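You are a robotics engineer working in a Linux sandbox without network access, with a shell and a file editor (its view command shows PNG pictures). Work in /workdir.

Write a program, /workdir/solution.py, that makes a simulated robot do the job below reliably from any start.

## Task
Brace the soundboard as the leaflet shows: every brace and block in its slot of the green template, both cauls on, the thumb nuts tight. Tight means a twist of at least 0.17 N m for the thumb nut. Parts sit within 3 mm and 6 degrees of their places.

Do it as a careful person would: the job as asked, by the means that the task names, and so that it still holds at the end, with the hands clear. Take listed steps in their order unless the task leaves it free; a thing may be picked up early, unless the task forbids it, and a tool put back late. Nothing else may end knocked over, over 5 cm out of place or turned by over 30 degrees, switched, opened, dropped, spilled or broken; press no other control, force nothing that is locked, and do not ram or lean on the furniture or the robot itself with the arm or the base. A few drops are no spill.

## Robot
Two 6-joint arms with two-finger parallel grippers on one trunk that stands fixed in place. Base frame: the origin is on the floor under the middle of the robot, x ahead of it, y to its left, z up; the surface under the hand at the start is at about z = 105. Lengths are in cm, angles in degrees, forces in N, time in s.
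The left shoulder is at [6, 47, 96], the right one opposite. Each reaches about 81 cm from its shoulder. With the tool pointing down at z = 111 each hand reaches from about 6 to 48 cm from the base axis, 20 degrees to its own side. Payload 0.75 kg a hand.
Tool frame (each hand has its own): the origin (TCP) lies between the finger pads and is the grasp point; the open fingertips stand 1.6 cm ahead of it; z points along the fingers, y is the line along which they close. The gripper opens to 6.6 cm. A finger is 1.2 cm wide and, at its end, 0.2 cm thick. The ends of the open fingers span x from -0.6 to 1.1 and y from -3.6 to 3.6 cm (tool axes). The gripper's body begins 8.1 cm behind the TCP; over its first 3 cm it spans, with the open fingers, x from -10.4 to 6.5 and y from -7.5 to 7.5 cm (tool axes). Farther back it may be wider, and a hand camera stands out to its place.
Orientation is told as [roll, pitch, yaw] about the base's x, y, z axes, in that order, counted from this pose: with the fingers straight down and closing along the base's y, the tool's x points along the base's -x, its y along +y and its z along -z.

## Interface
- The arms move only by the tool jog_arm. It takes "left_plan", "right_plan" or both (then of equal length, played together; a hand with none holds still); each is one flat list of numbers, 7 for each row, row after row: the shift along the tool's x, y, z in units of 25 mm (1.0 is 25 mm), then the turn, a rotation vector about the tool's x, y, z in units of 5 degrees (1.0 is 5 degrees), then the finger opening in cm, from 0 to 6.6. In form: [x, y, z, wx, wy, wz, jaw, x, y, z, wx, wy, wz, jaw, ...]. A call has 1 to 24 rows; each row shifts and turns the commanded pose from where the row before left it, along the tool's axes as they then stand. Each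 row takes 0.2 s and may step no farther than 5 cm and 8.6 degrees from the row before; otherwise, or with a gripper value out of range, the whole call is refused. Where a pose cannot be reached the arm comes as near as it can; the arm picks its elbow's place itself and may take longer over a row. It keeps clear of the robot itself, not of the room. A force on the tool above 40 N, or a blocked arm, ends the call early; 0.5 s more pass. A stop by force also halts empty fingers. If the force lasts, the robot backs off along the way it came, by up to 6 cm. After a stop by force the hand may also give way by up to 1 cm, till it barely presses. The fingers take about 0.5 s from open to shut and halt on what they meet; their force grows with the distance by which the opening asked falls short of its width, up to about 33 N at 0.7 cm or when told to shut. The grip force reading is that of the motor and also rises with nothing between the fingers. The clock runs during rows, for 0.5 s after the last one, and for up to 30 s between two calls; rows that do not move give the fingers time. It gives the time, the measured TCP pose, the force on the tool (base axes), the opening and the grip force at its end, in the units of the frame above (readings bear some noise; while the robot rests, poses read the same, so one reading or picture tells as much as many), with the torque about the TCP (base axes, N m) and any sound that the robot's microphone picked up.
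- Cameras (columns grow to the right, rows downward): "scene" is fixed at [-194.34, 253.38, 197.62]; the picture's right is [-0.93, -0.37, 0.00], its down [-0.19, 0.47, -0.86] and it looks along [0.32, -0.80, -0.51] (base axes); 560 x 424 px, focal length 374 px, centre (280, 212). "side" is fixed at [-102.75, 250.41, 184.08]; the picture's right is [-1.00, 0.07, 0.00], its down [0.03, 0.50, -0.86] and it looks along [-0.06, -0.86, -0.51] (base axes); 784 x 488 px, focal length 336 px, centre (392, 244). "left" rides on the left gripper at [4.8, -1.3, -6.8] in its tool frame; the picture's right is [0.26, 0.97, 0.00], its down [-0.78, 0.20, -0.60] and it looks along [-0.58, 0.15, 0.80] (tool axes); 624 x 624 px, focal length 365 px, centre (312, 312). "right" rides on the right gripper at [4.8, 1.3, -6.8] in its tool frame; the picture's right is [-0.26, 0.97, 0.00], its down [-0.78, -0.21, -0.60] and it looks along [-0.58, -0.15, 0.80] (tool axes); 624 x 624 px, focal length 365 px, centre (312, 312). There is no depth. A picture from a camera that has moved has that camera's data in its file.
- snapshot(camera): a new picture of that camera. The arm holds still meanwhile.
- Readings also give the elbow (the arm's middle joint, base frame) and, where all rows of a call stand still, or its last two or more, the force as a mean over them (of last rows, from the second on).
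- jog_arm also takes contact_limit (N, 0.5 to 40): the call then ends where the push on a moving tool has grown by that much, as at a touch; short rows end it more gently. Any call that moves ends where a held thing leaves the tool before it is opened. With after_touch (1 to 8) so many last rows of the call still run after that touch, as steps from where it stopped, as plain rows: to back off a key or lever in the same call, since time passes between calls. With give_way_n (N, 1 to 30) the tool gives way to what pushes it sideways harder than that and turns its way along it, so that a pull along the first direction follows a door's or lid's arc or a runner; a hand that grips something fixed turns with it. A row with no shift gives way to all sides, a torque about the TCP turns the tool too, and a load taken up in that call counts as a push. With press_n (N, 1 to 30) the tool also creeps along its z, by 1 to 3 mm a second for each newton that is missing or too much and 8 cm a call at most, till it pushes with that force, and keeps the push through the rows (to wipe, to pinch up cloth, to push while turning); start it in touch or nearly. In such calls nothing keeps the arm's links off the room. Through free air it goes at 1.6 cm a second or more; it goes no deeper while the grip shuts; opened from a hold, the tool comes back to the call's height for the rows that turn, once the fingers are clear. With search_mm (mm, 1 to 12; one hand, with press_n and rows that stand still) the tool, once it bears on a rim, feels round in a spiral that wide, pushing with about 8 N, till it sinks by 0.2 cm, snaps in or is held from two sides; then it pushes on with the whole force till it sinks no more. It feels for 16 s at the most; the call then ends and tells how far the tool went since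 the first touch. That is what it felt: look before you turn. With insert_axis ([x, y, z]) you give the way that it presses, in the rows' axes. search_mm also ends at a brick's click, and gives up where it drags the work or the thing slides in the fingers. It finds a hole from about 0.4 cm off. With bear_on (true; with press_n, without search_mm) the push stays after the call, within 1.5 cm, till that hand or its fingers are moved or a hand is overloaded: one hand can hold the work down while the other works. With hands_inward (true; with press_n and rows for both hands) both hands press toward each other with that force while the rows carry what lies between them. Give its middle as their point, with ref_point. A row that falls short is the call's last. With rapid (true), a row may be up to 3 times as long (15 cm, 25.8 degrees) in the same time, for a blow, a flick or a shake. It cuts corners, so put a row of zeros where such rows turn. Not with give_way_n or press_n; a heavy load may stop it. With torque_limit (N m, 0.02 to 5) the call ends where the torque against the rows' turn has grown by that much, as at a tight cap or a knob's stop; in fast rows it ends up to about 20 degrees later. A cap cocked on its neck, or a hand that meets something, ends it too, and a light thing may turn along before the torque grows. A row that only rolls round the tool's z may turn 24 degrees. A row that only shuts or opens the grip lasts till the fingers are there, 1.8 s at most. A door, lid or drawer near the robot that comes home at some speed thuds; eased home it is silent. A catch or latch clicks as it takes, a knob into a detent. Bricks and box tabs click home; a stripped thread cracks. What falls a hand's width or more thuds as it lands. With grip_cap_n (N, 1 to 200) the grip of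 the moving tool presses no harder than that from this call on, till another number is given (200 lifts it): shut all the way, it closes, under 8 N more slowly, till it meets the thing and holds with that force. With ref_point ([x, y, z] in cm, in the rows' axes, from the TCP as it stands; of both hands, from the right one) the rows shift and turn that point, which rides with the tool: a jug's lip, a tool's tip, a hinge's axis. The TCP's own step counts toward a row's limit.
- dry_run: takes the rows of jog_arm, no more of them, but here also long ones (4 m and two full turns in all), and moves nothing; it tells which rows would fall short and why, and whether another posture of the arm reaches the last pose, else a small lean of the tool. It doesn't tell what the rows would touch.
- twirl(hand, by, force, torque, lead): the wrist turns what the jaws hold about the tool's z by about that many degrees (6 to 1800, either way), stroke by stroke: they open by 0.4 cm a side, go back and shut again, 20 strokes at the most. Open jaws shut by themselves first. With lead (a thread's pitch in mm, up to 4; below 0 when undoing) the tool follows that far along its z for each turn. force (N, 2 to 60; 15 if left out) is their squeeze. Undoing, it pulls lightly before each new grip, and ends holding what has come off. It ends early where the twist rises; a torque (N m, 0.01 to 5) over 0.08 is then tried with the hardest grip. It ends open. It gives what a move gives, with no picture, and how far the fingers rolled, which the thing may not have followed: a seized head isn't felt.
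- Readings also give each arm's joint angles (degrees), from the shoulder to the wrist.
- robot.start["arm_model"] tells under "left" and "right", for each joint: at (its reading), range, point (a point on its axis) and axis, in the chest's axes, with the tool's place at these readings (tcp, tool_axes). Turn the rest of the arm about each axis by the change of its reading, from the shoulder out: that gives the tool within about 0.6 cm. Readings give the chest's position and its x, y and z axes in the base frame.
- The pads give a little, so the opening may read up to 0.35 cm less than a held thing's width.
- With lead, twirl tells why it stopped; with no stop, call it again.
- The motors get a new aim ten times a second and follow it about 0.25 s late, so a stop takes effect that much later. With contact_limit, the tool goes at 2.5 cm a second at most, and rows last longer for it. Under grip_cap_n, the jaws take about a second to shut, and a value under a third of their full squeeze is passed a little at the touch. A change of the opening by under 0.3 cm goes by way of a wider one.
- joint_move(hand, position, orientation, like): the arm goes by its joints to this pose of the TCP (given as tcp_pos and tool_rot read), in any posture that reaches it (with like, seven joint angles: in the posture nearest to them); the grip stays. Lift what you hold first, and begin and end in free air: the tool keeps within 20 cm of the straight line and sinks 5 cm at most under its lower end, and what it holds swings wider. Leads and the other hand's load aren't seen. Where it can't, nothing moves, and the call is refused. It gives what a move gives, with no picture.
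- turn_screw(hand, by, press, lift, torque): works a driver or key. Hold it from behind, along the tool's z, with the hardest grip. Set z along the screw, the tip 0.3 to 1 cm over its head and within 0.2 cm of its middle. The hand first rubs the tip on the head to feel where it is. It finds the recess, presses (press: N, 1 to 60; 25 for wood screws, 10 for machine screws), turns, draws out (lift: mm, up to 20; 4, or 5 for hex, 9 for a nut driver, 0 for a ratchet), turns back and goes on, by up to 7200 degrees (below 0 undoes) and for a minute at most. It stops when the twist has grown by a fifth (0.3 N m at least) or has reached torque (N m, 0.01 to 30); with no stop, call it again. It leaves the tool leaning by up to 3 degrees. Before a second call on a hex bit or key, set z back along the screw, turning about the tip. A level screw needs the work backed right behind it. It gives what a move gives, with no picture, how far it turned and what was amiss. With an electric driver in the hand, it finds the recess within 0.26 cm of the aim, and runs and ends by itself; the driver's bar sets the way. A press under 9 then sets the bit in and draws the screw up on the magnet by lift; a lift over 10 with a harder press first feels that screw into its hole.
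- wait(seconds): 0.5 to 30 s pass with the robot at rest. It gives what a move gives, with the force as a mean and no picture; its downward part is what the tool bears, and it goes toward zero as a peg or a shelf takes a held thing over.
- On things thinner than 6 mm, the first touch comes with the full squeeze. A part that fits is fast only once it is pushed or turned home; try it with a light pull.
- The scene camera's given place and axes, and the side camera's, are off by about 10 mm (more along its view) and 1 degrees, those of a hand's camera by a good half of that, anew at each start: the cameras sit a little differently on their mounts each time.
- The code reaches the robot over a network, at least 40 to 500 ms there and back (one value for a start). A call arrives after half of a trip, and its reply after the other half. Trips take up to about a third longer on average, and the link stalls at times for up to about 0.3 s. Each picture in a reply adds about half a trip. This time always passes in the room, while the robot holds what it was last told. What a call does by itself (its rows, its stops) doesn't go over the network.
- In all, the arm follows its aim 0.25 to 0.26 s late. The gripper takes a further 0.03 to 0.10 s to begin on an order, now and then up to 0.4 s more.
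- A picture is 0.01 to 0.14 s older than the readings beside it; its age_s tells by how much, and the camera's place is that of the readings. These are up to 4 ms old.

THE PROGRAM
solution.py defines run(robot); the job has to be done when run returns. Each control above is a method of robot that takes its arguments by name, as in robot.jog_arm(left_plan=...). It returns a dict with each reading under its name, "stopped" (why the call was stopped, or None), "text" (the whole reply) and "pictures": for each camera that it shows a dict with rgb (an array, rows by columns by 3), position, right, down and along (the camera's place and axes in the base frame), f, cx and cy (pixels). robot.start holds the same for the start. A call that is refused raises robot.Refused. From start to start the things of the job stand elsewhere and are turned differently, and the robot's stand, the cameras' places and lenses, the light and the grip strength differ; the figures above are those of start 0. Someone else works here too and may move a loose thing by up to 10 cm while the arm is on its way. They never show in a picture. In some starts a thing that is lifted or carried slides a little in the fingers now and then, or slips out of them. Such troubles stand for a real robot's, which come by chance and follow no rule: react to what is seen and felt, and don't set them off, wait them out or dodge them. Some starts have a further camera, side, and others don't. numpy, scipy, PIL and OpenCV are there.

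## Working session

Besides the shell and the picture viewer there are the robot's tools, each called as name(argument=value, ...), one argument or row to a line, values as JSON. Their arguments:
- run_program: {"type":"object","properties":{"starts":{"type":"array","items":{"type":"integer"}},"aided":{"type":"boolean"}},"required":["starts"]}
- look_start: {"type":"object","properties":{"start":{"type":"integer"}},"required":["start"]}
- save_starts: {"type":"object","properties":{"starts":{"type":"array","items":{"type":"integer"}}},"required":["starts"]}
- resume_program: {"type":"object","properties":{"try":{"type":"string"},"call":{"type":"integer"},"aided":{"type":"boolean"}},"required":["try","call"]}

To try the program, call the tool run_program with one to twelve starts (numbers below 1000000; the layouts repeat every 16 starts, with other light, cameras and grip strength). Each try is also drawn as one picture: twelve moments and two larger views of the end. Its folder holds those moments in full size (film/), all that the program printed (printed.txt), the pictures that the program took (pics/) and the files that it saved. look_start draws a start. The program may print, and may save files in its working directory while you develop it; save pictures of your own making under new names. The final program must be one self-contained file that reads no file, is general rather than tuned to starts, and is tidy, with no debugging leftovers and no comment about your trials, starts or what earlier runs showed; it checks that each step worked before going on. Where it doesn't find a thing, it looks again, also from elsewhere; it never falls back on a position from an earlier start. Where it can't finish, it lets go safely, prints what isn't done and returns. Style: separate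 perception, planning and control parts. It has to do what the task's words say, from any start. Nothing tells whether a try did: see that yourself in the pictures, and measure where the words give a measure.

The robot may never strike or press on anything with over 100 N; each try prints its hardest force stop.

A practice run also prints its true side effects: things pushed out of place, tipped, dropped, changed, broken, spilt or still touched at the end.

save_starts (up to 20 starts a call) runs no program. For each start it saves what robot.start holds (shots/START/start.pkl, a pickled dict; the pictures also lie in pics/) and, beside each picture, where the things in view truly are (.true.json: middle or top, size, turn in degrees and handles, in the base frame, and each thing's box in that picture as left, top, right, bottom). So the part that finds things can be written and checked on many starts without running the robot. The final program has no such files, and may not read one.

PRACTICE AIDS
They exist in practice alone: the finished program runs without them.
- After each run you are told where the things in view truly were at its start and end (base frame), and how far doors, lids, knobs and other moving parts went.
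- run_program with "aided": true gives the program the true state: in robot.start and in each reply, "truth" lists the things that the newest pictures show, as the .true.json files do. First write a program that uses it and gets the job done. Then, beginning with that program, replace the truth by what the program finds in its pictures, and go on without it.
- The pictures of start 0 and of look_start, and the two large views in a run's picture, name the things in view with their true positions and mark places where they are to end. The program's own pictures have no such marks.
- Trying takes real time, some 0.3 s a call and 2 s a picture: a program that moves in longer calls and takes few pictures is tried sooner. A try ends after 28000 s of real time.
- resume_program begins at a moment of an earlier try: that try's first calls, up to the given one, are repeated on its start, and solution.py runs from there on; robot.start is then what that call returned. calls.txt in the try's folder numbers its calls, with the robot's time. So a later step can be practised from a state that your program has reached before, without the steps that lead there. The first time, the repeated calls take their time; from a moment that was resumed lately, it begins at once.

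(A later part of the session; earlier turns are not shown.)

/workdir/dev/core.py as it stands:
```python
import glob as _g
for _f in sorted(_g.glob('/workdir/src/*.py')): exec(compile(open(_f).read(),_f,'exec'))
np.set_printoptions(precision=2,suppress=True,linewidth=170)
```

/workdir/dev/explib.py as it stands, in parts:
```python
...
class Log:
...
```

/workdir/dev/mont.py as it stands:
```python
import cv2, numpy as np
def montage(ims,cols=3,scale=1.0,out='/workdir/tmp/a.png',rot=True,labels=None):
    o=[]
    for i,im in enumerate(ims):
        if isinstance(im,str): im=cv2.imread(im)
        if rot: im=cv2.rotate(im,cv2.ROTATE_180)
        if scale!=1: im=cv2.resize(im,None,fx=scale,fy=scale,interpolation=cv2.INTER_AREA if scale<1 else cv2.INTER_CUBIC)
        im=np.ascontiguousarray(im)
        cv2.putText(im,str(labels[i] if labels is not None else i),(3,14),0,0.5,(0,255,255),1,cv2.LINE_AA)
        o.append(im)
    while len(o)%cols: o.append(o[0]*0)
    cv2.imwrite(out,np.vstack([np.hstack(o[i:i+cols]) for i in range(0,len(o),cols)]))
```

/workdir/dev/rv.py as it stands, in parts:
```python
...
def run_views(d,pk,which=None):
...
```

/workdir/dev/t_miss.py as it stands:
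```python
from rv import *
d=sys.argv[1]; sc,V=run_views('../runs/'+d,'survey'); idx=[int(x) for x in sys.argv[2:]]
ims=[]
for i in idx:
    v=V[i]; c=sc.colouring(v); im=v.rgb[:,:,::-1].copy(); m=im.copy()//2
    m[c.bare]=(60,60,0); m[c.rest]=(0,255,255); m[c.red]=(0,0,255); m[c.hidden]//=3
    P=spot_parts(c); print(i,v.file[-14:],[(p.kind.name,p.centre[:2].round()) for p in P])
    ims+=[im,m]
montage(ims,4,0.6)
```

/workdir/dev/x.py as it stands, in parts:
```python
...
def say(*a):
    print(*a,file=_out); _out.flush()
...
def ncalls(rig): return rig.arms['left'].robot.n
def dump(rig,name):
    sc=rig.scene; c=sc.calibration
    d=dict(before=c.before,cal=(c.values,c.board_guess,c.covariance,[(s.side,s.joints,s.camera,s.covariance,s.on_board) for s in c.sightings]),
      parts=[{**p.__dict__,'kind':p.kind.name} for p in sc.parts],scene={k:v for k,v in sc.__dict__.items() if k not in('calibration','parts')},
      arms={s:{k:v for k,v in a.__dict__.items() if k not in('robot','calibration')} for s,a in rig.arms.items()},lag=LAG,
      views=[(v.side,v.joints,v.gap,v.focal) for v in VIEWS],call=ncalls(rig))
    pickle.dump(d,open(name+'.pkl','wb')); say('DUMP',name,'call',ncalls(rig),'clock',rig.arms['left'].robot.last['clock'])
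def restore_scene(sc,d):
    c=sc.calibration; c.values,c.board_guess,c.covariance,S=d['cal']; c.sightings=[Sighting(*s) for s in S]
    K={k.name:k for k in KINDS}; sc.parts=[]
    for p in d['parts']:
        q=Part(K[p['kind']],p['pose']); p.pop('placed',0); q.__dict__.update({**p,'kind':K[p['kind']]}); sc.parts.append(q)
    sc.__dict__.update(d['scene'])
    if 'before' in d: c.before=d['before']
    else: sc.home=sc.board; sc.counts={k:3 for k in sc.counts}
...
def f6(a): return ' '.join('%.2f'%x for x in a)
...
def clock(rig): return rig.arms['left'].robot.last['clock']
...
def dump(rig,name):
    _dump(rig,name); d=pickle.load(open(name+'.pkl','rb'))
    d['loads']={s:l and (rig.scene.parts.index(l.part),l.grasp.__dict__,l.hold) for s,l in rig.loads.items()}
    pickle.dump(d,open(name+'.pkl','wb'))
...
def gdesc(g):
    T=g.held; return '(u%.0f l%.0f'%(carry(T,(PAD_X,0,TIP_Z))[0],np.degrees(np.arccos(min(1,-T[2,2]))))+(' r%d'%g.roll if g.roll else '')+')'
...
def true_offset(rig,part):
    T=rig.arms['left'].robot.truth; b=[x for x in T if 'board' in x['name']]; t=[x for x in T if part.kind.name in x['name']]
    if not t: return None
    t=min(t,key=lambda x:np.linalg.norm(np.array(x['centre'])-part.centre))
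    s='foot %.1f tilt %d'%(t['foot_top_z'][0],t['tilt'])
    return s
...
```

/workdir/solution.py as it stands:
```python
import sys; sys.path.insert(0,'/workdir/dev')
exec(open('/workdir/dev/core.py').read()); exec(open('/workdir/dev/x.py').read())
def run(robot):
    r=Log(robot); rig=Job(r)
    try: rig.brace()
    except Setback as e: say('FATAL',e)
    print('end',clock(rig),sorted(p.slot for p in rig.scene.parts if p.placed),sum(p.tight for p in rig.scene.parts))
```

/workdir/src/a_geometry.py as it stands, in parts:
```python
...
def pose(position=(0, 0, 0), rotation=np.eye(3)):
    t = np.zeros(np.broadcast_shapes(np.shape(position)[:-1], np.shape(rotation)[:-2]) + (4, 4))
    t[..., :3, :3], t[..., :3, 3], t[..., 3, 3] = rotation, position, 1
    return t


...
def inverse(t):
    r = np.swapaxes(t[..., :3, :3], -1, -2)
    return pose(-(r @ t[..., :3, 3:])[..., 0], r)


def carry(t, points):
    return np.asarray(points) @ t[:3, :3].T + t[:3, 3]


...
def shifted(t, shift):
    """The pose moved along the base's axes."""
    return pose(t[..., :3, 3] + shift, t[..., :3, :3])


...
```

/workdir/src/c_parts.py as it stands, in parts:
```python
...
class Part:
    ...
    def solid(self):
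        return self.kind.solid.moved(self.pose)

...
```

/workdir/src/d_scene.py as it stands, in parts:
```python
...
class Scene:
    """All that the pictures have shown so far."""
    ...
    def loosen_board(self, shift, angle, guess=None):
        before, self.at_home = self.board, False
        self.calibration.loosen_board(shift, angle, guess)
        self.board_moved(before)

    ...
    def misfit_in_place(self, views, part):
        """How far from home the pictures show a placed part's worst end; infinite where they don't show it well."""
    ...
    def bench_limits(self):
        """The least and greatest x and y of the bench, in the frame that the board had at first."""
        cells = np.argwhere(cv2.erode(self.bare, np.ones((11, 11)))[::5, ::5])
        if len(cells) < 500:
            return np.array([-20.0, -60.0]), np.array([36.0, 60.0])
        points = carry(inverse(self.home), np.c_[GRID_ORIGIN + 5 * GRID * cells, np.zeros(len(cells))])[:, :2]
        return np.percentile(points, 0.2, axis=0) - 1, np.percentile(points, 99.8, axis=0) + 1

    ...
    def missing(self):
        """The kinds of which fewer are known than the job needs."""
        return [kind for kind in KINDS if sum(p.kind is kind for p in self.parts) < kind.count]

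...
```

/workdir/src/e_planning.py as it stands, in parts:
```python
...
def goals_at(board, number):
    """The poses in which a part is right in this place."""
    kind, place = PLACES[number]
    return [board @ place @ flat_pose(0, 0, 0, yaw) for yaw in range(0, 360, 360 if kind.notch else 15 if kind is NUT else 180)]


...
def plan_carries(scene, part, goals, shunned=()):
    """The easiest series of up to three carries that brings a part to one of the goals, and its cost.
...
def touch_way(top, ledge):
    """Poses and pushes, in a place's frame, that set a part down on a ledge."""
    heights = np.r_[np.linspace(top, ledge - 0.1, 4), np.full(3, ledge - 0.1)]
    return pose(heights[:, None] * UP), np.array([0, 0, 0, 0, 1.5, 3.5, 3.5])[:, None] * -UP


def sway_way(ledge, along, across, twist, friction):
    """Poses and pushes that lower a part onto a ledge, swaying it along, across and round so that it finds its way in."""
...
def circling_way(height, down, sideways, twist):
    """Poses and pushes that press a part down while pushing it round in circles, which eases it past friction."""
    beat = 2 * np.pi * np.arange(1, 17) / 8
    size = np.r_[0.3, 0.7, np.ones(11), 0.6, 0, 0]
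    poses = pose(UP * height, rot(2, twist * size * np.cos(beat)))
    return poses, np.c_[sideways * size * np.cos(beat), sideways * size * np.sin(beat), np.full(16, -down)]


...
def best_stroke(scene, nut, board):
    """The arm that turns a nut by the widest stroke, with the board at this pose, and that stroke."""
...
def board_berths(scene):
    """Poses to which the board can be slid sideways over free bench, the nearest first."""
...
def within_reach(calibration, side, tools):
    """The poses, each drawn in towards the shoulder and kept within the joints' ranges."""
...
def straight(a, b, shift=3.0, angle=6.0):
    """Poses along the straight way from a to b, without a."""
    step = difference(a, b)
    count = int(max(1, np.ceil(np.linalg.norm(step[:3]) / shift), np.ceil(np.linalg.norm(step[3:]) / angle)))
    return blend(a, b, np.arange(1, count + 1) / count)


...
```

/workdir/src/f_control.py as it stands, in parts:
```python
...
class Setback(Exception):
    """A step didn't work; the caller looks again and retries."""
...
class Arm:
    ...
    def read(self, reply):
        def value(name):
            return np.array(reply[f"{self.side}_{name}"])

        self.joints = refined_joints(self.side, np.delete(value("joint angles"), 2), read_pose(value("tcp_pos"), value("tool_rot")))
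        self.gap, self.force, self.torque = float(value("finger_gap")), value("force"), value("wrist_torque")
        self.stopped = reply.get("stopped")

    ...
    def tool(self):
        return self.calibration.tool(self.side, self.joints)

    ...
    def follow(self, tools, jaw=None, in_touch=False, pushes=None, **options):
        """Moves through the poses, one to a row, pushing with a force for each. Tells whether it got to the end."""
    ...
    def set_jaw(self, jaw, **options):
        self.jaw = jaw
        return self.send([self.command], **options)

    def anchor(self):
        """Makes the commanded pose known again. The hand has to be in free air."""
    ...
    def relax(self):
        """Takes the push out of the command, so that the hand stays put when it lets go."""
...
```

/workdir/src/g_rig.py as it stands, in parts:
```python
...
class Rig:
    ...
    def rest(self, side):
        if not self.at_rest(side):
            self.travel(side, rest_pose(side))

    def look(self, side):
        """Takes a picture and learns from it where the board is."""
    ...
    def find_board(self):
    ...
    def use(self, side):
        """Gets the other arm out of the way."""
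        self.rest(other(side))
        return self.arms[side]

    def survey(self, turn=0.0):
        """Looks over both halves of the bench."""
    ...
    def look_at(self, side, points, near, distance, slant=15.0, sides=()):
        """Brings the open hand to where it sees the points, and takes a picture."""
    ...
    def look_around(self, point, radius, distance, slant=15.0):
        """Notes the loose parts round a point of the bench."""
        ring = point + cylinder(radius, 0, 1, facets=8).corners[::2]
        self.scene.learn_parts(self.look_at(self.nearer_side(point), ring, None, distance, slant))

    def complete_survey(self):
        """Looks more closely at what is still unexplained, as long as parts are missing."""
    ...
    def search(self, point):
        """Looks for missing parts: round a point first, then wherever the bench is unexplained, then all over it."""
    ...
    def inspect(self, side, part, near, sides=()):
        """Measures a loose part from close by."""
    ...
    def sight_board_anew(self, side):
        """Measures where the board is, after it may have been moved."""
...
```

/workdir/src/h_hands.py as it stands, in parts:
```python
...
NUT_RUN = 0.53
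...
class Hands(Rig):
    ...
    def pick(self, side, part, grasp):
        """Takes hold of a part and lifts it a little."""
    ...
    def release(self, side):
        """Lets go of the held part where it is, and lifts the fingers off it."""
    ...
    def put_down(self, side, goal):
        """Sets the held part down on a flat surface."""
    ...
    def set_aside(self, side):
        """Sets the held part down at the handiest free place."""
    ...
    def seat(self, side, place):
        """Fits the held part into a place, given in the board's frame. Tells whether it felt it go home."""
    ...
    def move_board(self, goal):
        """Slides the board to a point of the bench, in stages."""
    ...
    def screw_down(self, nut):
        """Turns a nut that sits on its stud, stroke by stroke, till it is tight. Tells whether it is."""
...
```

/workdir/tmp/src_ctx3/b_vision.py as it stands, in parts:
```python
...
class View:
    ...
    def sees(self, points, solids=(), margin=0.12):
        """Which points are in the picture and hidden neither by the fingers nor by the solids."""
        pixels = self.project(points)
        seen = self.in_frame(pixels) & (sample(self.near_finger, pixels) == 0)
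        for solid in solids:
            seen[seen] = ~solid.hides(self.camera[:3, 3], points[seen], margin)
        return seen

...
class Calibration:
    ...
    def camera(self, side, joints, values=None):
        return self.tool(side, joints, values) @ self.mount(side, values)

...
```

View /workdir/tmp/a.png

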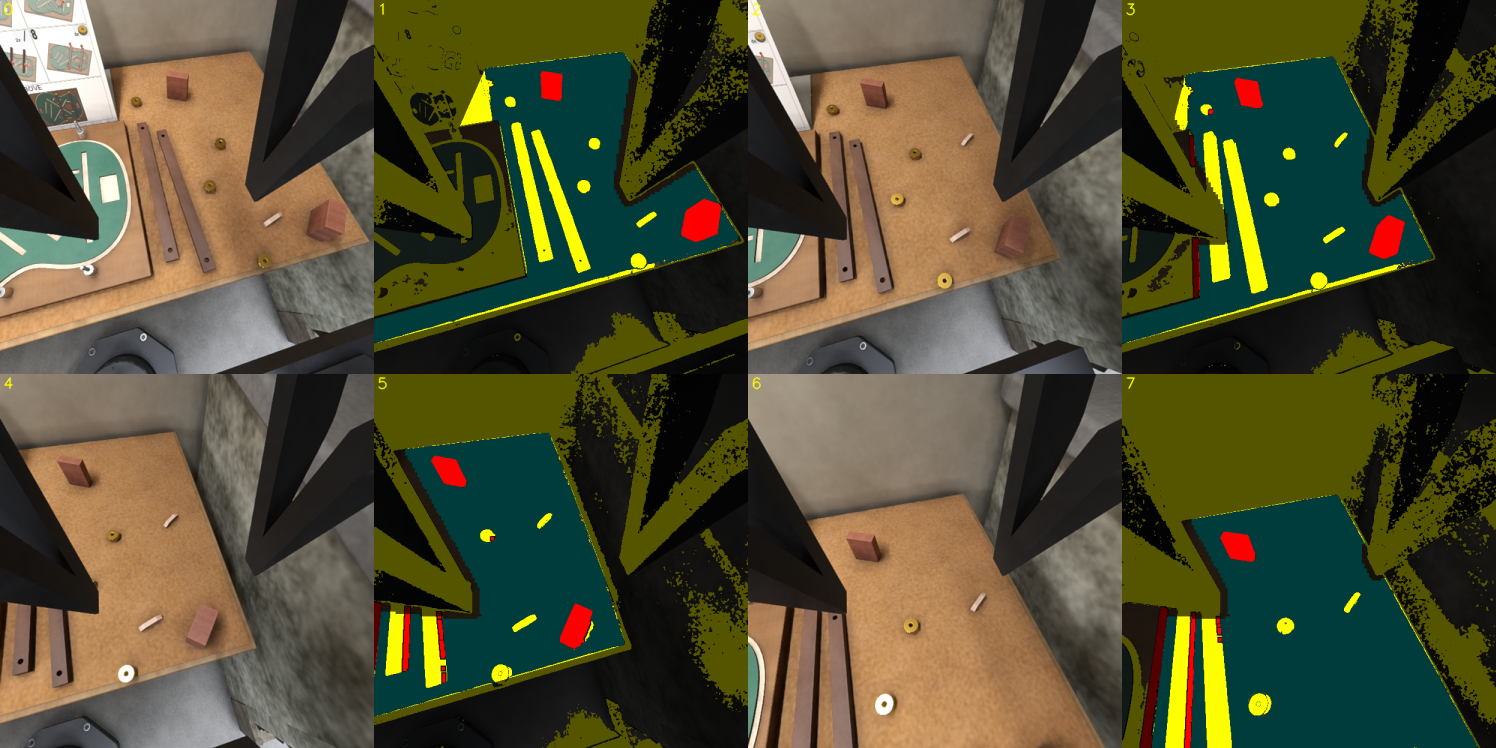

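```bash
cd /workdir/dev && echo $PYTHONPATH && cat > /workdir/dev/edit.sh <<'E'
#!/bin/bash
# usage: dev/edit.sh <<'E' ... E   (python with rep/cut), then lint
cd /workdir/dev; (echo "from ed import *"; cat) > /workdir/dev/_e.py; python _e.py && python lint.py $1
E
chmod +x edit.sh; ./edit.sh u <<'E'
rep('c','''        self.rest = (wood | (blue < -0.12)) & ~(cv2.dilate(self.red.astype(np.uint8), np.ones((5, 5))) > 0)
''','''        rest = ((wood | (blue < -0.12)) & ~(cv2.dilate(self.red.astype(np.uint8), np.ones((5, 5))) > 0)).astype(np.uint8)
        inland = cv2.erode(on_bench, np.ones((41, 41))) > 0
        broad = cv2.morphologyEx(cv2.morphologyEx(rest, cv2.MORPH_CLOSE, np.ones((3, 3))) & ~self.hidden, cv2.MORPH_OPEN, np.ones((9, 9)))
        self.rest = np.where(inland, rest, broad) > 0
''')
E
python t_miss.py 023_start9 8 9 16;  python t_miss.py 021_start12 8 9 10 11
```

```text
unused ['wrap', 'height_at', 'at', 'misfit', 'edges', 'edges', 'seen', 'misfit', 'circle', 'misfit', 'footprint', 'misfit_in_place', 'board_berths', 'value', 'find_board', 'search', 'set_aside', 'move_board', 'screw_down', 'fill', 'draw_board']
ok
8 /032_right.png [('tail block', array([ 57., -34.])), ('caul', array([ 45., -26.])), ('caul', array([ 48., -20.])), ('thumb nut', array([ 48., -34.]))]
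9 /034_right.png [('neck block', array([ 40., -35.])), ('tail block', array([ 57., -34.])), ('caul', array([ 45., -26.])), ('caul', array([ 48., -20.])), ('thumb nut', array([ 34., -41.])), ('short brace', array([ 40., -42.])), ('thumb nut', array([ 48., -34.])), ('short brace', array([ 59., -48.])), ('thumb nut', array([ 65., -36.])), ('thumb nut', array([ 72., -43.]))]
16 /054_right.png [('neck block', array([ 40., -35.])), ('tail block', array([ 57., -34.])), ('caul', array([ 44., -26.])), ('thumb nut', array([ 34., -41.])), ('short brace', array([ 40., -42.])), ('caul', array([ 48., -20.])), ('thumb nut', array([ 48., -34.])), ('thumb nut', array([ 65., -36.]))]
8 /033_right.png [('neck block', array([ 35., -57.])), ('tail block', array([ 74., -39.])), ('caul', array([ 48., -34.])), ('thumb nut', array([ 31., -44.])), ('caul', array([ 51., -29.])), ('short brace', array([ 38., -49.])), ('thumb nut', array([ 47., -39.])), ('thumb nut', array([ 57., -45.])), ('thumb nut', array([ 74., -29.]))]
9 /036_right.png [('neck block', array([ 35., -57.])), ('tail block', array([ 74., -39.])), ('caul', array([ 48., -34.])), ('thumb nut', array([ 31., -44.])), ('short brace', array([ 38., -49.])), ('thumb nut', array([ 47., -39.])), ('thumb nut', array([ 57., -45.])), ('short brace', array([ 58., -57.]))]
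10 /039_right.png [('neck block', array([ 35., -57.])), ('tail block', array([ 74., -39.])), ('short brace', array([ 38., -49.])), ('short brace', array([ 58., -57.]))]
11 /041_right.png [('tail block', array([ 74., -39.])), ('thumb nut', array([ 47., -39.])), ('thumb nut', array([ 57., -45.])), ('short brace', array([ 58., -57.]))]
```

```bash
cd /workdir/dev && cat t_spot.py
```

```text
exec(open('off.py').read())
import time
def draw(v,parts,extra=None):
    im=np.ascontiguousarray(v.rgb[:,:,::-1])
    for p in parts:
        pts,_,_=part_edges(v,p.kind,p.pose)
        for q in v.project(carry(p.pose,pts)): cv2.circle(im,tuple(((q-.5)*8).astype(int)),3,(255,0,0),-1,shift=3)
    return im
if __name__=='__main__':
  for s in map(int,sys.argv[1:]):
    cal,V=survey(s); TP=true_parts(s,cal); t=time.time()
    tint={side:bench_tint(np.vstack([bench_samples(v) for v in V if v.side==side])) for side in SIDES}
    hits=[[] for _ in TP]; false=[]; votes={k:[] for k in KINDS[:2]}
    for i,v in enumerate(V[:11]):
        if i==5: continue
        for p in spot_parts(Colouring(v,tint[v.side],[BOARD_SOLID.moved(cal.board())])):
            d=[np.linalg.norm(T[:2,3]-p.pose[:2,3]) for k,T in TP]; j=int(np.argmin(d))
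            if d[j]>1.2 or TP[j][0] is not p.kind: false.append((i,p.kind.name,p.pose[:2,3].round(),np.round(p.dbg,2),TP[j][0].name if d[j]<2 else '')); continue
            dy=wrap(yaw_of(p.pose)-yaw_of(TP[j][1]),180) if p.kind is not NUT else 0
            hits[j].append((d[j],dy,*p.dbg))
            if p.kind.notch: votes[p.kind].append(round(p.notch_votes*np.sign(p.pose[:3,0]@TP[j][1][:3,0]),1))
    H=np.vstack([h for h in hits if h])
    print(s,len(H),'missing',[k.name[:7] for (k,T),h in zip(TP,hits) if not h],'err',np.percentile(H[:,0],[50,100]),'yaw',np.percentile(abs(H[:,1]),[50,100]))
    for f in false: print('   FALSE',f)
```

```bash
cd /workdir/dev && sed -i 's/np.round(p.dbg,2),//; s/,\*p.dbg//' t_spot.py && (python t_spot.py 0 1 2 3 4 5 6 7 > ../tmp/a.txt 2>&1 & python t_spot.py 8 9 10 11 12 13 14 15 > ../tmp/b.txt 2>&1; wait; cat ../tmp/a.txt ../tmp/b.txt | cut -c1-170)
```

```text
0 35 missing ['finger ', 'caul'] err [0.13 0.36] yaw [0.17 1.66]
1 38 missing ['lower c', 'caul', 'caul'] err [0.08 0.23] yaw [0.21 1.39]
2 32 missing ['upper c', 'shoulde', 'caul'] err [0.11 0.35] yaw [0.21 2.88]
   FALSE (6, 'thumb nut', array([ 52., -51.]), '')
   FALSE (7, 'thumb nut', array([ 52., -51.]), '')
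3 32 missing ['lower c', 'upper c', 'caul'] err [0.09 0.64] yaw [0.28 1.53]
4 36 missing ['lower c', 'caul'] err [0.1  0.29] yaw [0.08 2.47]
   FALSE (10, 'finger brace', array([75., 53.]), 'short brace')
5 38 missing ['caul'] err [0.06 0.17] yaw [0.28 3.49]
   FALSE (6, 'thumb nut', array([ 47., -44.]), '')
   FALSE (7, 'thumb nut', array([ 47., -44.]), '')
   FALSE (8, 'thumb nut', array([ 47., -44.]), '')
6 41 missing ['caul', 'caul'] err [0.08 0.33] yaw [0.28 1.18]
7 46 missing ['lower c', 'caul'] err [0.08 0.28] yaw [0.12 3.44]
8 44 missing ['lower c'] err [0.07 0.38] yaw [0.41 2.09]
9 37 missing ['caul'] err [0.05 0.16] yaw [0.14 0.7 ]
   FALSE (10, 'finger brace', array([70., 46.]), 'short brace')
10 37 missing ['lower c', 'caul'] err [0.09 0.58] yaw [0.13 1.08]
   FALSE (6, 'thumb nut', array([ 44., -49.]), '')
   FALSE (7, 'thumb nut', array([ 44., -49.]), '')
   FALSE (8, 'thumb nut', array([ 44., -49.]), '')
11 31 missing ['lower c', 'shoulde', 'caul'] err [0.06 0.15] yaw [0.15 0.92]
12 36 missing ['lower c', 'upper c'] err [0.06 0.22] yaw [0.26 1.24]
   FALSE (6, 'thumb nut', array([ 31., -44.]), '')
13 39 missing ['caul', 'caul'] err [0.12 0.28] yaw [ 0.26 13.28]
14 38 missing ['lower c', 'caul', 'caul'] err [0.06 0.15] yaw [0.25 0.81]
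   FALSE (2, 'finger brace', array([44., 53.]), '')
15 34 missing ['lower c', 'upper c', 'caul'] err [0.05 0.2 ] yaw [0.22 1.97]
   FALSE (3, 'short brace', array([31., 29.]), 'finger brace')
```

```bash
cd /workdir/dev && cat > ../solution.py <<'E'
import sys; sys.path.insert(0,'/workdir/dev')
exec(open('/workdir/dev/core.py').read()); exec(open('/workdir/dev/x.py').read())
def run(robot):
    r=Log(robot); rig=Job(r); guard(rig,7,1700)
    try: rig.brace()
    except (Setback,Abort) as e: say('FATAL',e); dump(rig,'fail')
    print('end',clock(rig),len([p for p in rig.scene.parts if p.placed]),sum(p.tight for p in rig.scene.parts))
E
cat >> x.py <<'E'
class Abort(Exception): pass
def guard(rig,setbacks,limit):
    rec=rig.recover; n=[0]; look=rig.look
    def r(t):
        n[0]+=1; dump(rig,'s%d'%n[0])
        if n[0]>setbacks: raise Abort('too many setbacks')
        return rec(t)
    def l(side):
        if clock(rig)>limit: raise Abort('clock')
        v=look(side); say('  pic',ncalls(rig)); return v
    rig.recover=r; rig.look=l
E
./edit.sh <<'E'
rep('d','''    def relief(self''','''    def surplus(self):
        """The loose parts of kinds of which too many are known, those seen least well first."""
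        parts = [p for p in self.parts if p.on_bench and sum(q.kind is p.kind for q in self.parts) > p.kind.count]
        return sorted(parts, key=lambda p: -p.distance)

    def relief(self''')
rep('g','''        """Looks more closely at what is still unexplained, as long as parts are missing."""
        visited = []
''','''        """Looks more closely at what may have been mistaken or is still unexplained, as long as parts are missing."""
        for part in self.scene.surplus():
            if part in self.scene.surplus():
                self.look_around(part.pose[:3, 3], part.kind.size[0] / 2 + 2, max(20, 1.3 * part.kind.size[0]))
        visited = []
''')
E
```

```text
ok
```

run_program(
  starts=[16,18,22,24],
  aided=true,
)

```text
start 16: the program crashed; ended at 0 s after 0 calls; force stops 0; side effects: none; picture: runs/027_start16/film.png
truly, at the start (base frame, cm): lower cross brace middle [47.8, 35.2, 80.8], turned -3.0 degrees; upper cross brace middle [48.3, 38.6, 80.8], turned -1.0 degrees; long tone bar middle [45.5, 61.2, 80.6], turned -46.0 degrees; short tone bar middle [50.5, 47.2, 80.6], turned -120.0 degrees; shoulder bar middle [70.7, 51.8, 80.8], turned -65.0 degrees; finger brace middle [33.4, 32.3, 80.6], turned 0.0 degrees; short brace middle [37.1, 55.8, 80.6], turned -110.0 degrees; finger brace middle [41.9, 46.2, 80.6], turned -20.0 degrees; short brace middle [51.3, 31.6, 80.6], turned -9.0 degrees; neck block middle [56.5, -46.7, 83.0], turned -179.0 degrees; tail block middle [40.1, -46.1, 83.2], turned -122.0 degrees; walnut caul middle [51.1, -19.4, 80.7], turned 4.0 degrees; walnut caul middle [47.9, -28.0, 80.7], turned 1.0 degrees; thumb nut middle [49.3, -41.4, 80.7], turned -39.0 degrees; bracing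 board middle [50.0, 7.0, 83.3], turned -90.0 degrees
truly, at the end (base frame, cm): lower cross brace middle [47.8, 35.2, 80.8], turned -3.0 degrees; upper cross brace middle [48.3, 38.6, 80.8], turned -1.0 degrees; long tone bar middle [45.5, 61.2, 80.6], turned -46.0 degrees; short tone bar middle [50.5, 47.2, 80.6], turned -120.0 degrees; shoulder bar middle [70.7, 51.8, 80.8], turned -65.0 degrees; finger brace middle [33.4, 32.3, 80.6], turned 0.0 degrees; short brace middle [37.1, 55.8, 80.6], turned -110.0 degrees; finger brace middle [41.9, 46.2, 80.6], turned -20.0 degrees; short brace middle [51.3, 31.6, 80.6], turned -9.0 degrees; neck block middle [56.5, -46.7, 83.0], turned -179.0 degrees; tail block middle [40.1, -46.1, 83.2], turned -122.0 degrees; walnut caul middle [51.1, -19.4, 80.7], turned 4.0 degrees; walnut caul middle [47.9, -28.0, 80.7], turned 1.0 degrees; thumb nut middle [49.3, -41.4, 80.7], turned -39.0 degrees; bracing board middle [50.0, 7.0, 83.3], turned -90.0 degrees
Traceback (most recent call last):
  File "solution.py", line 4, in run
    r=Log(robot); rig=Job(r); guard(rig,7,1700)
                              ~~~~~^^^^^^^^^^^^
  File "<string>", line 93, in guard
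AttributeError: 'Job' object has no attribute 'recover'

start 18: the program crashed; ended at 0 s after 0 calls; force stops 0; side effects: none; picture: runs/027_start18/film.png
truly, at the start (base frame, cm): lower cross brace middle [57.1, 47.1, 80.8], turned 159.0 degrees; upper cross brace middle [49.6, 31.8, 80.8], turned -1.0 degrees; long tone bar middle [32.3, 38.4, 80.6], turned 99.0 degrees; short tone bar middle [41.9, 36.5, 80.6], turned -164.0 degrees; shoulder bar middle [55.9, 23.2, 80.8], turned 6.0 degrees; finger brace middle [72.2, 30.0, 80.6], turned -135.0 degrees; short brace middle [72.3, 25.3, 80.6], turned -173.0 degrees; finger brace middle [39.2, 43.9, 80.6], turned -157.0 degrees; short brace middle [35.4, 26.1, 80.6], turned -43.0 degrees; short brace middle [59.9, -49.7, 80.6], turned 3.0 degrees; neck block middle [46.2, -58.3, 83.0], turned 116.0 degrees; tail block middle [51.6, -46.3, 83.2], turned 83.0 degrees; walnut caul middle [48.8, -31.1, 80.7], turned -2.0 degrees; walnut caul middle [47.9, -36.3, 80.7], turned 3.0 degrees; thumb nut middle [38.0, -50.3, 80.7], turned 44.0 degrees; bracing board middle [50.0, -3.0, 83.3], turned -90.0 degrees
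truly, at the end (base frame, cm): lower cross brace middle [57.1, 47.1, 80.8], turned 159.0 degrees; upper cross brace middle [49.6, 31.8, 80.8], turned -1.0 degrees; long tone bar middle [32.3, 38.4, 80.6], turned 99.0 degrees; short tone bar middle [41.9, 36.5, 80.6], turned -164.0 degrees; shoulder bar middle [55.9, 23.2, 80.8], turned 6.0 degrees; finger brace middle [72.2, 30.0, 80.6], turned -135.0 degrees; short brace middle [72.3, 25.3, 80.6], turned -173.0 degrees; finger brace middle [39.2, 43.9, 80.6], turned -157.0 degrees; short brace middle [35.4, 26.1, 80.6], turned -43.0 degrees; short brace middle [59.9, -49.7, 80.6], turned 3.0 degrees; neck block middle [46.2, -58.3, 83.0], turned 116.0 degrees; tail block middle [51.6, -46.3, 83.2], turned 83.0 degrees; walnut caul middle [48.8, -31.1, 80.7], turned -2.0 degrees; walnut caul middle [47.9, -36.3, 80.7], turned 3.0 degrees; thumb nut middle [38.0, -50.3, 80.7], turned 44.0 degrees; bracing board middle [50.0, -3.0, 83.3], turned -90.0 degrees
Traceback (most recent call last):
  File "solution.py", line 4, in run
    r=Log(robot); rig=Job(r); guard(rig,7,1700)
                              ~~~~~^^^^^^^^^^^^
  File "<string>", line 93, in guard
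AttributeError: 'Job' object has no attribute 'recover'

start 22: the program crashed; ended at 0 s after 0 calls; force stops 0; side effects: none; picture: runs/027_start22/film.png
truly, at the start (base frame, cm): lower cross brace middle [65.9, 34.0, 80.8], turned 172.0 degrees; upper cross brace middle [53.3, 39.4, 80.8], turned -1.0 degrees; long tone bar middle [53.8, 51.3, 80.6], turned -14.0 degrees; short tone bar middle [78.7, 44.9, 80.6], turned -123.0 degrees; shoulder bar middle [48.4, 43.5, 80.8], turned 3.0 degrees; short brace middle [69.9, 54.5, 80.6], turned -135.0 degrees; finger brace middle [47.2, 58.6, 80.6], turned 146.0 degrees; short brace middle [37.7, 55.3, 80.6], turned -40.0 degrees; neck block middle [38.1, -39.2, 83.0], turned 155.0 degrees; tail block middle [73.6, -48.1, 83.2], turned -161.0 degrees; walnut caul middle [54.2, -19.2, 80.7], turned -2.0 degrees; walnut caul middle [55.2, -24.3, 80.7], turned 1.0 degrees; thumb nut middle [37.5, -28.6, 80.7], turned -177.0 degrees; thumb nut middle [64.5, -30.0, 80.7], turned -146.0 degrees; thumb nut middle [76.7, -31.3, 80.7], turned -132.0 degrees; bracing board middle [55.0, 7.0, 83.3], turned -90.0 degrees
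truly, at the end (base frame, cm): lower cross brace middle [65.9, 34.0, 80.8], turned 172.0 degrees; upper cross brace middle [53.3, 39.4, 80.8], turned -1.0 degrees; long tone bar middle [53.8, 51.3, 80.6], turned -14.0 degrees; short tone bar middle [78.7, 44.9, 80.6], turned -123.0 degrees; shoulder bar middle [48.4, 43.5, 80.8], turned 3.0 degrees; short brace middle [69.9, 54.5, 80.6], turned -135.0 degrees; finger brace middle [47.2, 58.6, 80.6], turned 146.0 degrees; short brace middle [37.7, 55.3, 80.6], turned -40.0 degrees; neck block middle [38.1, -39.2, 83.0], turned 155.0 degrees; tail block middle [73.6, -48.1, 83.2], turned -161.0 degrees; walnut caul middle [54.2, -19.2, 80.7], turned -2.0 degrees; walnut caul middle [55.2, -24.3, 80.7], turned 1.0 degrees; thumb nut middle [37.5, -28.6, 80.7], turned -177.0 degrees; thumb nut middle [64.5, -30.0, 80.7], turned -146.0 degrees; thumb nut middle [76.7, -31.3, 80.7], turned -132.0 degrees; bracing board middle [55.0, 7.0, 83.3], turned -90.0 degrees
Traceback (most recent call last):
  File "solution.py", line 4, in run
    r=Log(robot); rig=Job(r); guard(rig,7,1700)
                              ~~~~~^^^^^^^^^^^^
  File "<string>", line 93, in guard
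AttributeError: 'Job' object has no attribute 'recover'

start 24: the program crashed; ended at 0 s after 0 calls; force stops 0; side effects: none; picture: runs/027_start24/film.png
truly, at the start (base frame, cm): lower cross brace middle [53.7, 33.3, 80.8], turned 6.0 degrees; upper cross brace middle [66.5, 57.6, 80.8], turned 166.0 degrees; long tone bar middle [38.5, 60.5, 80.6], turned 44.0 degrees; short tone bar middle [50.1, 49.0, 80.6], turned -11.0 degrees; shoulder bar middle [45.9, 44.8, 80.8], turned -3.0 degrees; finger brace middle [33.6, 47.6, 80.6], turned -74.0 degrees; short brace middle [63.8, 42.4, 80.6], turned -61.0 degrees; short brace middle [69.1, -36.4, 80.6], turned -160.0 degrees; finger brace middle [52.3, 41.2, 80.6], turned -2.0 degrees; short brace middle [75.0, 37.5, 80.6], turned -84.0 degrees; short brace middle [77.6, -34.8, 80.6], turned 161.0 degrees; neck block middle [51.2, -35.2, 83.0], turned -99.0 degrees; tail block middle [35.4, -30.4, 83.2], turned 50.0 degrees; walnut caul middle [50.0, -18.6, 80.7], turned -1.0 degrees; walnut caul middle [61.3, -26.0, 80.7], turned 10.0 degrees; thumb nut middle [30.5, -19.7, 80.7], turned 75.0 degrees
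truly, at the end (base frame, cm): lower cross brace middle [53.7, 33.3, 80.8], turned 6.0 degrees; upper cross brace middle [66.5, 57.6, 80.8], turned 166.0 degrees; long tone bar middle [38.5, 60.5, 80.6], turned 44.0 degrees; short tone bar middle [50.1, 49.0, 80.6], turned -11.0 degrees; shoulder bar middle [45.9, 44.8, 80.8], turned -3.0 degrees; finger brace middle [33.6, 47.6, 80.6], turned -74.0 degrees; short brace middle [63.8, 42.4, 80.6], turned -61.0 degrees; short brace middle [69.1, -36.4, 80.6], turned -160.0 degrees; finger brace middle [52.3, 41.2, 80.6], turned -2.0 degrees; short brace middle [75.0, 37.5, 80.6], turned -84.0 degrees; short brace middle [77.6, -34.8, 80.6], turned 161.0 degrees; neck block middle [51.2, -35.2, 83.0], turned -99.0 degrees; tail block middle [35.4, -30.4, 83.2], turned 50.0 degrees; walnut caul middle [50.0, -18.6, 80.7], turned -1.0 degrees; walnut caul middle [61.3, -26.0, 80.7], turned 10.0 degrees; thumb nut middle [30.5, -19.7, 80.7], turned 75.0 degrees
Traceback (most recent call last):
  File "solution.py", line 4, in run
    r=Log(robot); rig=Job(r); guard(rig,7,1700)
                              ~~~~~^^^^^^^^^^^^
  File "<string>", line 93, in guard
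AttributeError: 'Job' object has no attribute 'recover'
```

```bash
cd /workdir/dev && cat > ../src/i_job.py <<'E'


# ======================================================================================
# The job
# ======================================================================================

SLOT_PLACES, CAUL_PLACES, NUT_PLACES = ([n for n, (kind, _) in enumerate(PLACES) if kind.family in families]
                                        for families in (("brace", "block"), ("caul",), ("nut",)))
GOOD_STROKE = 11     # poses, 5 degrees apart


class Job(Hands):
    """Works through the leaflet, looking again and retrying where a step fails."""

    def attempt(self, step, *arguments, tries=4):
        """Repeats a step till it reports success, tidying up after each setback. Tells whether it succeeded."""
        trouble = None
        for _ in range(tries):
            try:
                if trouble:
                    self.recover(trouble)
                trouble = None
                if step(*arguments):
                    return True
            except Setback as setback:
                say('SETBACK', setback, clock(self))
                trouble = setback
        if trouble:
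            self.recover(trouble)
        return False

    def back_off(self, side):
        """Lifts a hand clear of what is under it. Gives the part that has slipped out of it, if one has."""
        arm, load = self.arms[side], self.loads[side]
        slipped = load and arm.gap < load.grasp.width - 0.45 and load.part
        if load:
            load.part.pose = arm.tool @ load.hold
        if slipped:
            self.loads[side] = None
        if arm.tool[2, 3] < 92:
            if not self.loads[side]:
                arm.relax()
                arm.set_jaw(min(6.6, max(arm.jaw, arm.gap + 1.0)))
            arm.follow(straight(arm.tool, within_reach(self.calibration, side, shifted(arm.tool, 4 * UP)), 1.0))
        arm.anchor()
        return slipped

    def recover(self, trouble):
        """Gets the hands free and the knowledge of the scene right again."""
        lost = [part for part in map(self.back_off, SIDES) if part] + ([trouble.part] if isinstance(trouble, Lost) else [])
        self.scene.parts = [p for p in self.scene.parts if p not in lost]
        for side in SIDES:
            if self.loads[side]:
                self.set_aside(side)
        for part in lost:
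            self.search(part.centre * (1, 1, 0) + TABLE_Z * UP)
        if not lost:
            self.scene.loosen_board(0.3, 1.0)
            self.sight_board_anew(min(SIDES, key=self.at_rest))

    def occupant(self, number):
        return next((p for p in self.scene.parts if p.slot == number), None)

    def choose(self, number, shunned):
        """The loose part that is easiest to bring to a place, and the carries that do it."""
        kind, goals = PLACES[number][0], goals_at(self.scene.board, number)
        if not any(p.kind is kind and not p.placed for p in self.scene.parts):
            self.search(carry(self.scene.home, (0, 35 if kind.family == "brace" else -35, TABLE_Z)))
        plans = [(*plan_carries(self.scene, p, goals, shunned), p) for p in self.scene.parts if p.kind is kind and not p.placed]
        carries, _, part = min(plans, key=lambda plan: plan[1], default=(None, None, None))
        if carries is None:
            raise Setback(f"no {kind.name} is in reach")
        return part, carries

    def find_notch(self, side, part):
        """Turns a cross brace's frame towards its notch."""
        for _ in range(3):
            if abs(part.notch_votes) < 0.8:
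                self.inspect(side, part, None, [part.pose[:3, 1], -part.pose[:3, 1]] * (part.kind is UPPER_CROSS))
        say('  votes %.2f' % part.notch_votes)
        if part.notch_votes < 0:
            part.pose, part.notch_votes = part.pose @ HALF_TURN, -part.notch_votes

    def advance(self, number, shunned):
        """Makes one carry towards filling a place. Tells whether the place is now filled."""
        part, carries = self.choose(number, shunned)
        side = carries[0].side
        self.use(side)
        self.inspect(side, part, part.pose @ carries[0].grasp.tool)
        if part.kind.notch:
            self.find_notch(side, part)
        carries, _ = plan_carries(self.scene, part, goals_at(self.scene.board, number), shunned)
        if carries is None or part.kind is not PLACES[number][0]:
            raise Setback(f"the {part.kind.name} can't be brought to its place")
        first = carries[0]
        say(' carry', part.kind.name, f6(part.centre), '>'.join(c.side[0] + gdesc(c.grasp) for c in carries), 't', clock(self))
        self.use(first.side)
        shunned.append((first.side, first.grasp))
        place = inverse(self.scene.board) @ first.goal
        self.pick(first.side, part, first.grasp)
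        if len(carries) > 1:
            self.put_down(first.side, first.goal)
            shunned.clear()
            return False
        if not self.seat(first.side, place):
            raise Setback(f"the {part.kind.name} didn't go into its place")
        self.release(first.side)
        part.slot, part.pose = number, shifted(self.scene.board @ place, UP * NUT_RUN * (part.kind is NUT))
        return self.confirm(first.side, part)

    def confirm(self, side, part):
        """Looks, from both sides if need be, whether a part is at home in its place. If not, it counts as loose again."""
        views, sides = [], [part.pose[:3, 1], -part.pose[:3, 1]]
        for limit in (0.16, 0.22):
            views.append(self.look_at(side, part.solid.corners, None, max(16, 0.9 * part.kind.size[0]), 38, sides))
            misfit = self.scene.misfit_in_place(views, part)
            say('  confirm %.2f' % misfit, 'TRUE', true_offset(self, part))
            if misfit < limit + 0.1 * (part.slot not in SLOT_PLACES):
                return True
            sides = [min(sides, key=lambda s: s @ (views[0].camera[:3, 3] - part.centre))]
        part.slot, part.pose = None, shifted(part.pose, 0.15 * UP)
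        return False

    def fill(self, number):
        """Puts the right part into a place, unless it is there."""
        return bool(self.occupant(number)) or self.attempt(self.advance, number, [], tries=9)

    def draw_board(self):
        """Draws the board nearer, as far as it rests safely on the bench, so that the arms reach all its places."""
        pull = np.clip(-self.scene.bench_limits()[0][0] - FOOT_X - 1.7, 0, 5.6)
        return self.move_board(carry(self.scene.home, (-pull, 0, 0)))

    def return_board(self):
        """Slides the board back to just short of where it was, clear of the leaflet."""
        return self.move_board(carry(self.scene.home, (-2.4, 0, 0)))

    def berth_for(self, number):
        """Slides the board sideways, if a stud is too far from both arms for a good stroke."""
        best = len(best_stroke(self.scene, number, self.scene.board)[1]), None
        for board in board_berths(self.scene) if best[0] < GOOD_STROKE else []:
            best = max(best, (len(best_stroke(self.scene, number, board)[1]), board), key=lambda option: option[0])
            if best[0] > GOOD_STROKE + 2:
                break
        return best[1] is None or self.move_board(best[1][:3, 3])

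    def fasten(self, number):
        """Puts a nut on a stud and tightens it."""
        self.attempt(self.berth_for, number, tries=2)
        return self.fill(number) and self.attempt(lambda: self.screw_down(self.occupant(number)))

    def take_stock(self):
        self.find_board()
        self.survey()
        self.complete_survey()
        return True

    def brace(self):
        """Does the job, step by step."""
        self.take_stock()
        dump(self, 'survey')
        self.attempt(self.draw_board)
        dump(self, 'drawn')
        self.assemble()

    def assemble(self):
        for number in SLOT_PLACES + CAUL_PLACES:
            if not self.occupant(number):
                if not self.fill(number):
                    return
                dump(self, 'p%d' % number)
        for number in sorted(NUT_PLACES, key=lambda n: PLACES[n][1][0, 3]):
            if not (self.occupant(number) and self.occupant(number).tight):
                self.fasten(number)
                dump(self, 'p%d' % number)
        self.attempt(self.return_board)
        for side in SIDES:
            self.rest(side)
E
cat >> lint.py <<'E'
for a in set(re.findall(r'rig\.(\w+)',open('/workdir/solution.py').read()+open('/workdir/dev/x.py').read())):
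    if a not in defs: print('NO RIG ATTR',a)
E
python lint.py u; grep -n "def " ../src/h_hands.py ../src/g_rig.py | cut -d: -f3 | tr -s ' ' | tr '\n' ' '
cat > t_smoke.py <<'E'
from rv import *
sc=Scene(); restore_scene(sc,pickle.load(open('../runs/023_start9/p13.pkl','rb')))
t=time.time()
for n in NUT_PLACES: s,k=best_stroke(sc,n,sc.board); print(n,s,len(k))
B=board_berths(sc); print(len(B),[(b[1,3].round(),len(best_stroke(sc,16,b)[1])) for b in B[:5]],time.time()-t)
for w in (touch_way(1,.35),sway_way(.35,.2,.3,1,.4),sway_way(.35,.2,.3,1,-1),circling_way(0,4,1,1)): print(w[0].shape,w[1].shape)
sc,V=run_views('../runs/023_start9','p12',range(-60,0))
for v in V[-12:]:
    for p in sc.parts:
        if p.placed and v.sees(p.solid.corners).all() and np.linalg.norm(p.centre-v.camera[:3,3])<26: print(v.file[-14:],p.kind.name,p.slot,'%.2f'%sc.misfit_in_place([v],p))
E
python t_smoke.py; tail -30 ../tmp/notes.txt | grep inplace
```

```text
unused ['wrap', 'height_at', 'at', 'misfit', 'edges', 'edges', 'seen', 'misfit', 'circle', 'misfit', 'footprint', 'value']
ok
 def pick(self, side, part, grasp)  def check_hold(self, side)  def bring(self, side, goal, height)  def work(self, side, goal, way)  def release(self, side)  def put_down(self, side, goal)  def set_aside(self, side)  def hover(self, side, goal, height)  def feel_height(self, side, goal, ledge)  def press_home(self, side, goal, height, home)  def seat(self, side, place)  def drag(self, arm, shift, width)  def slide_board(self, shift)  def move_board(self, goal)  def centre_on(self, side, nut)  def grip_nut(self, arm, tools)  def prove_tight(self, arm, tools)  def screw_down(self, nut) def rest_pose(side)  def __init__(self, robot)  def other_arm(self, side)  def travel(self, side, goal, jaw=None)  def at_rest(self, side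)  def rest(self, side)  def look(self, side)  def glide(self, side, goal)  def find_board(self)  def use(self, side)  def survey(self, turn=0.0)  def nearer_side(self, point)  def look_at(self, side, points, near, distance, slant=15.0, sides=())  def look_around(self, point, radius, distance, slant=15.0)  def complete_survey(self)  def search(self, point)  def inspect(self, side, part, near, sides=())  def sight_board_anew(self, side) 15 left 57
16 left 19
17 right 57
18 right 20
16 [(np.float64(10.0), 21), (np.float64(4.0), 17), (np.float64(13.0), 25), (np.float64(1.0), 15), (np.float64(16.0), 27)] 1.9095993041992188
(7, 4, 4) (7, 3)
(23, 4, 4) (23, 3)
(23, 4, 4) (23, 3)
(16, 4, 4) (16, 3)Traceback (most recent call last):
  File "/workdir/dev/t_smoke.py", line 10, in <module>
    if p.placed and v.sees(p.solid.corners).all() and np.linalg.norm(p.centre-v.camera[:3,3])<26: print(v.file[-14:],p.kind.name,p.slot,'%.2f'%sc.misfit_in_place([v],p))
                                                                                                                                               ~~~~~~~~~~~~~~~~~~^^^^^^^
  File "/workdir/src/d_scene.py", line 135, in misfit_in_place
    say('  inplace', len(views), f6(difference(part.pose, fit.pose)), 'rise %.2f doubt %.2f a %.2f' % (rise, doubt, fit.agreement))
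    ^^^
NameError: name 'say' is not defined
```

```bash
cd /workdir/dev && echo "import off as _o; _o.say=lambda *a:print(*a); _o.f6=f6" >> rv.py && python t_smoke.py | tail -n +10 | cut -c1-120
```

```text
  inplace 1 -0.08 -0.14 -0.15 0.06 -1.12 0.02 rise 0.21 doubt 0.05 a 0.89
/394_right.png neck block 11 0.21
/404_right.png finger brace 6 inf
  inplace 1 0.20 -0.02 0.23 -0.17 -5.62 0.09 rise 0.44 doubt 0.18 a 0.96
s/413_left.png short brace 10 0.44
  inplace 1 0.25 0.01 0.11 -0.80 -5.97 0.04 rise 0.33 doubt 0.15 a 0.98
s/415_left.png short brace 10 0.33
  inplace 1 -0.11 0.05 -0.14 0.16 0.45 0.32 rise 0.16 doubt 0.07 a 0.77
s/433_left.png tail block 12 0.16
```

```bash
cd /workdir/dev && ./edit.sh <<'E'
rep('c','''NOTCH_HALF = 0.48
''','''NOTCH_HALF = 0.48
BEVEL = 0.1     # by so much the wooden parts' top edges show lower than their tops
''')
rep('c','''    for s in (1, -1):
        y, side, end = s * width / 2, (0, s, 0), (s, 0, 0)
        for (x0, z0), (x1, z1) in zip(kind.profile, kind.profile[1:]):''','''    profile = np.array(kind.profile) - (0, BEVEL)
    for s in (1, -1):
        y, side, end = s * width / 2, (0, s, 0), (s, 0, 0)
        for (x0, z0), (x1, z1) in zip(profile, profile[1:]):''')
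rep('c','x, z = s * length / 2, kind.profile[0][1]','x, z = s * length / 2, profile[0, 1]')
cut('a','''
    def height_at''','''

LOWER_CROSS =''','')
E
python t_smoke.py | tail -n +10 | cut -c1-120; sed -n '/class Kind/,/^LOWER/p' ../src/a_geometry.py | tail -8
```

```text
ok
  inplace 1 -0.17 -0.11 -0.06 0.30 0.51 -0.18 rise 0.08 doubt 0.04 a 0.91
/394_right.png neck block 11 0.08
/404_right.png finger brace 6 inf
  inplace 1 0.22 -0.01 0.29 -0.22 -5.89 0.04 rise 0.51 doubt 0.18 a 0.98
s/413_left.png short brace 10 0.51
  inplace 1 0.24 0.01 0.21 -0.76 -5.94 0.02 rise 0.43 doubt 0.15 a 0.96
s/415_left.png short brace 10 0.43
  inplace 1 -0.12 0.04 -0.04 0.08 0.54 0.47 rise 0.07 doubt 0.07 a 0.74
s/433_left.png tail block 12 0.07
            self.profile = [(-length / 2, 0.6 * height), (-flat, height), (flat, height), (length / 2, 0.6 * height)]
        section = self.profile + [(length / 2, 0), (-length / 2, 0)]
        self.solid = Solid([(x, y, z) for y in (-width / 2, width / 2) for x, z in section])
        if self.family == "nut":
            self.solid = Solid(np.vstack([cylinder(*c).corners for c in ((0.7, 0, height), (1.22, 0.55, 1.3), (1.15, 1, height))]))


LOWER_CROSS = Kind("lower cross brace", "brace", (27.5, 0.9, 1.6), notch=3.25)
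```

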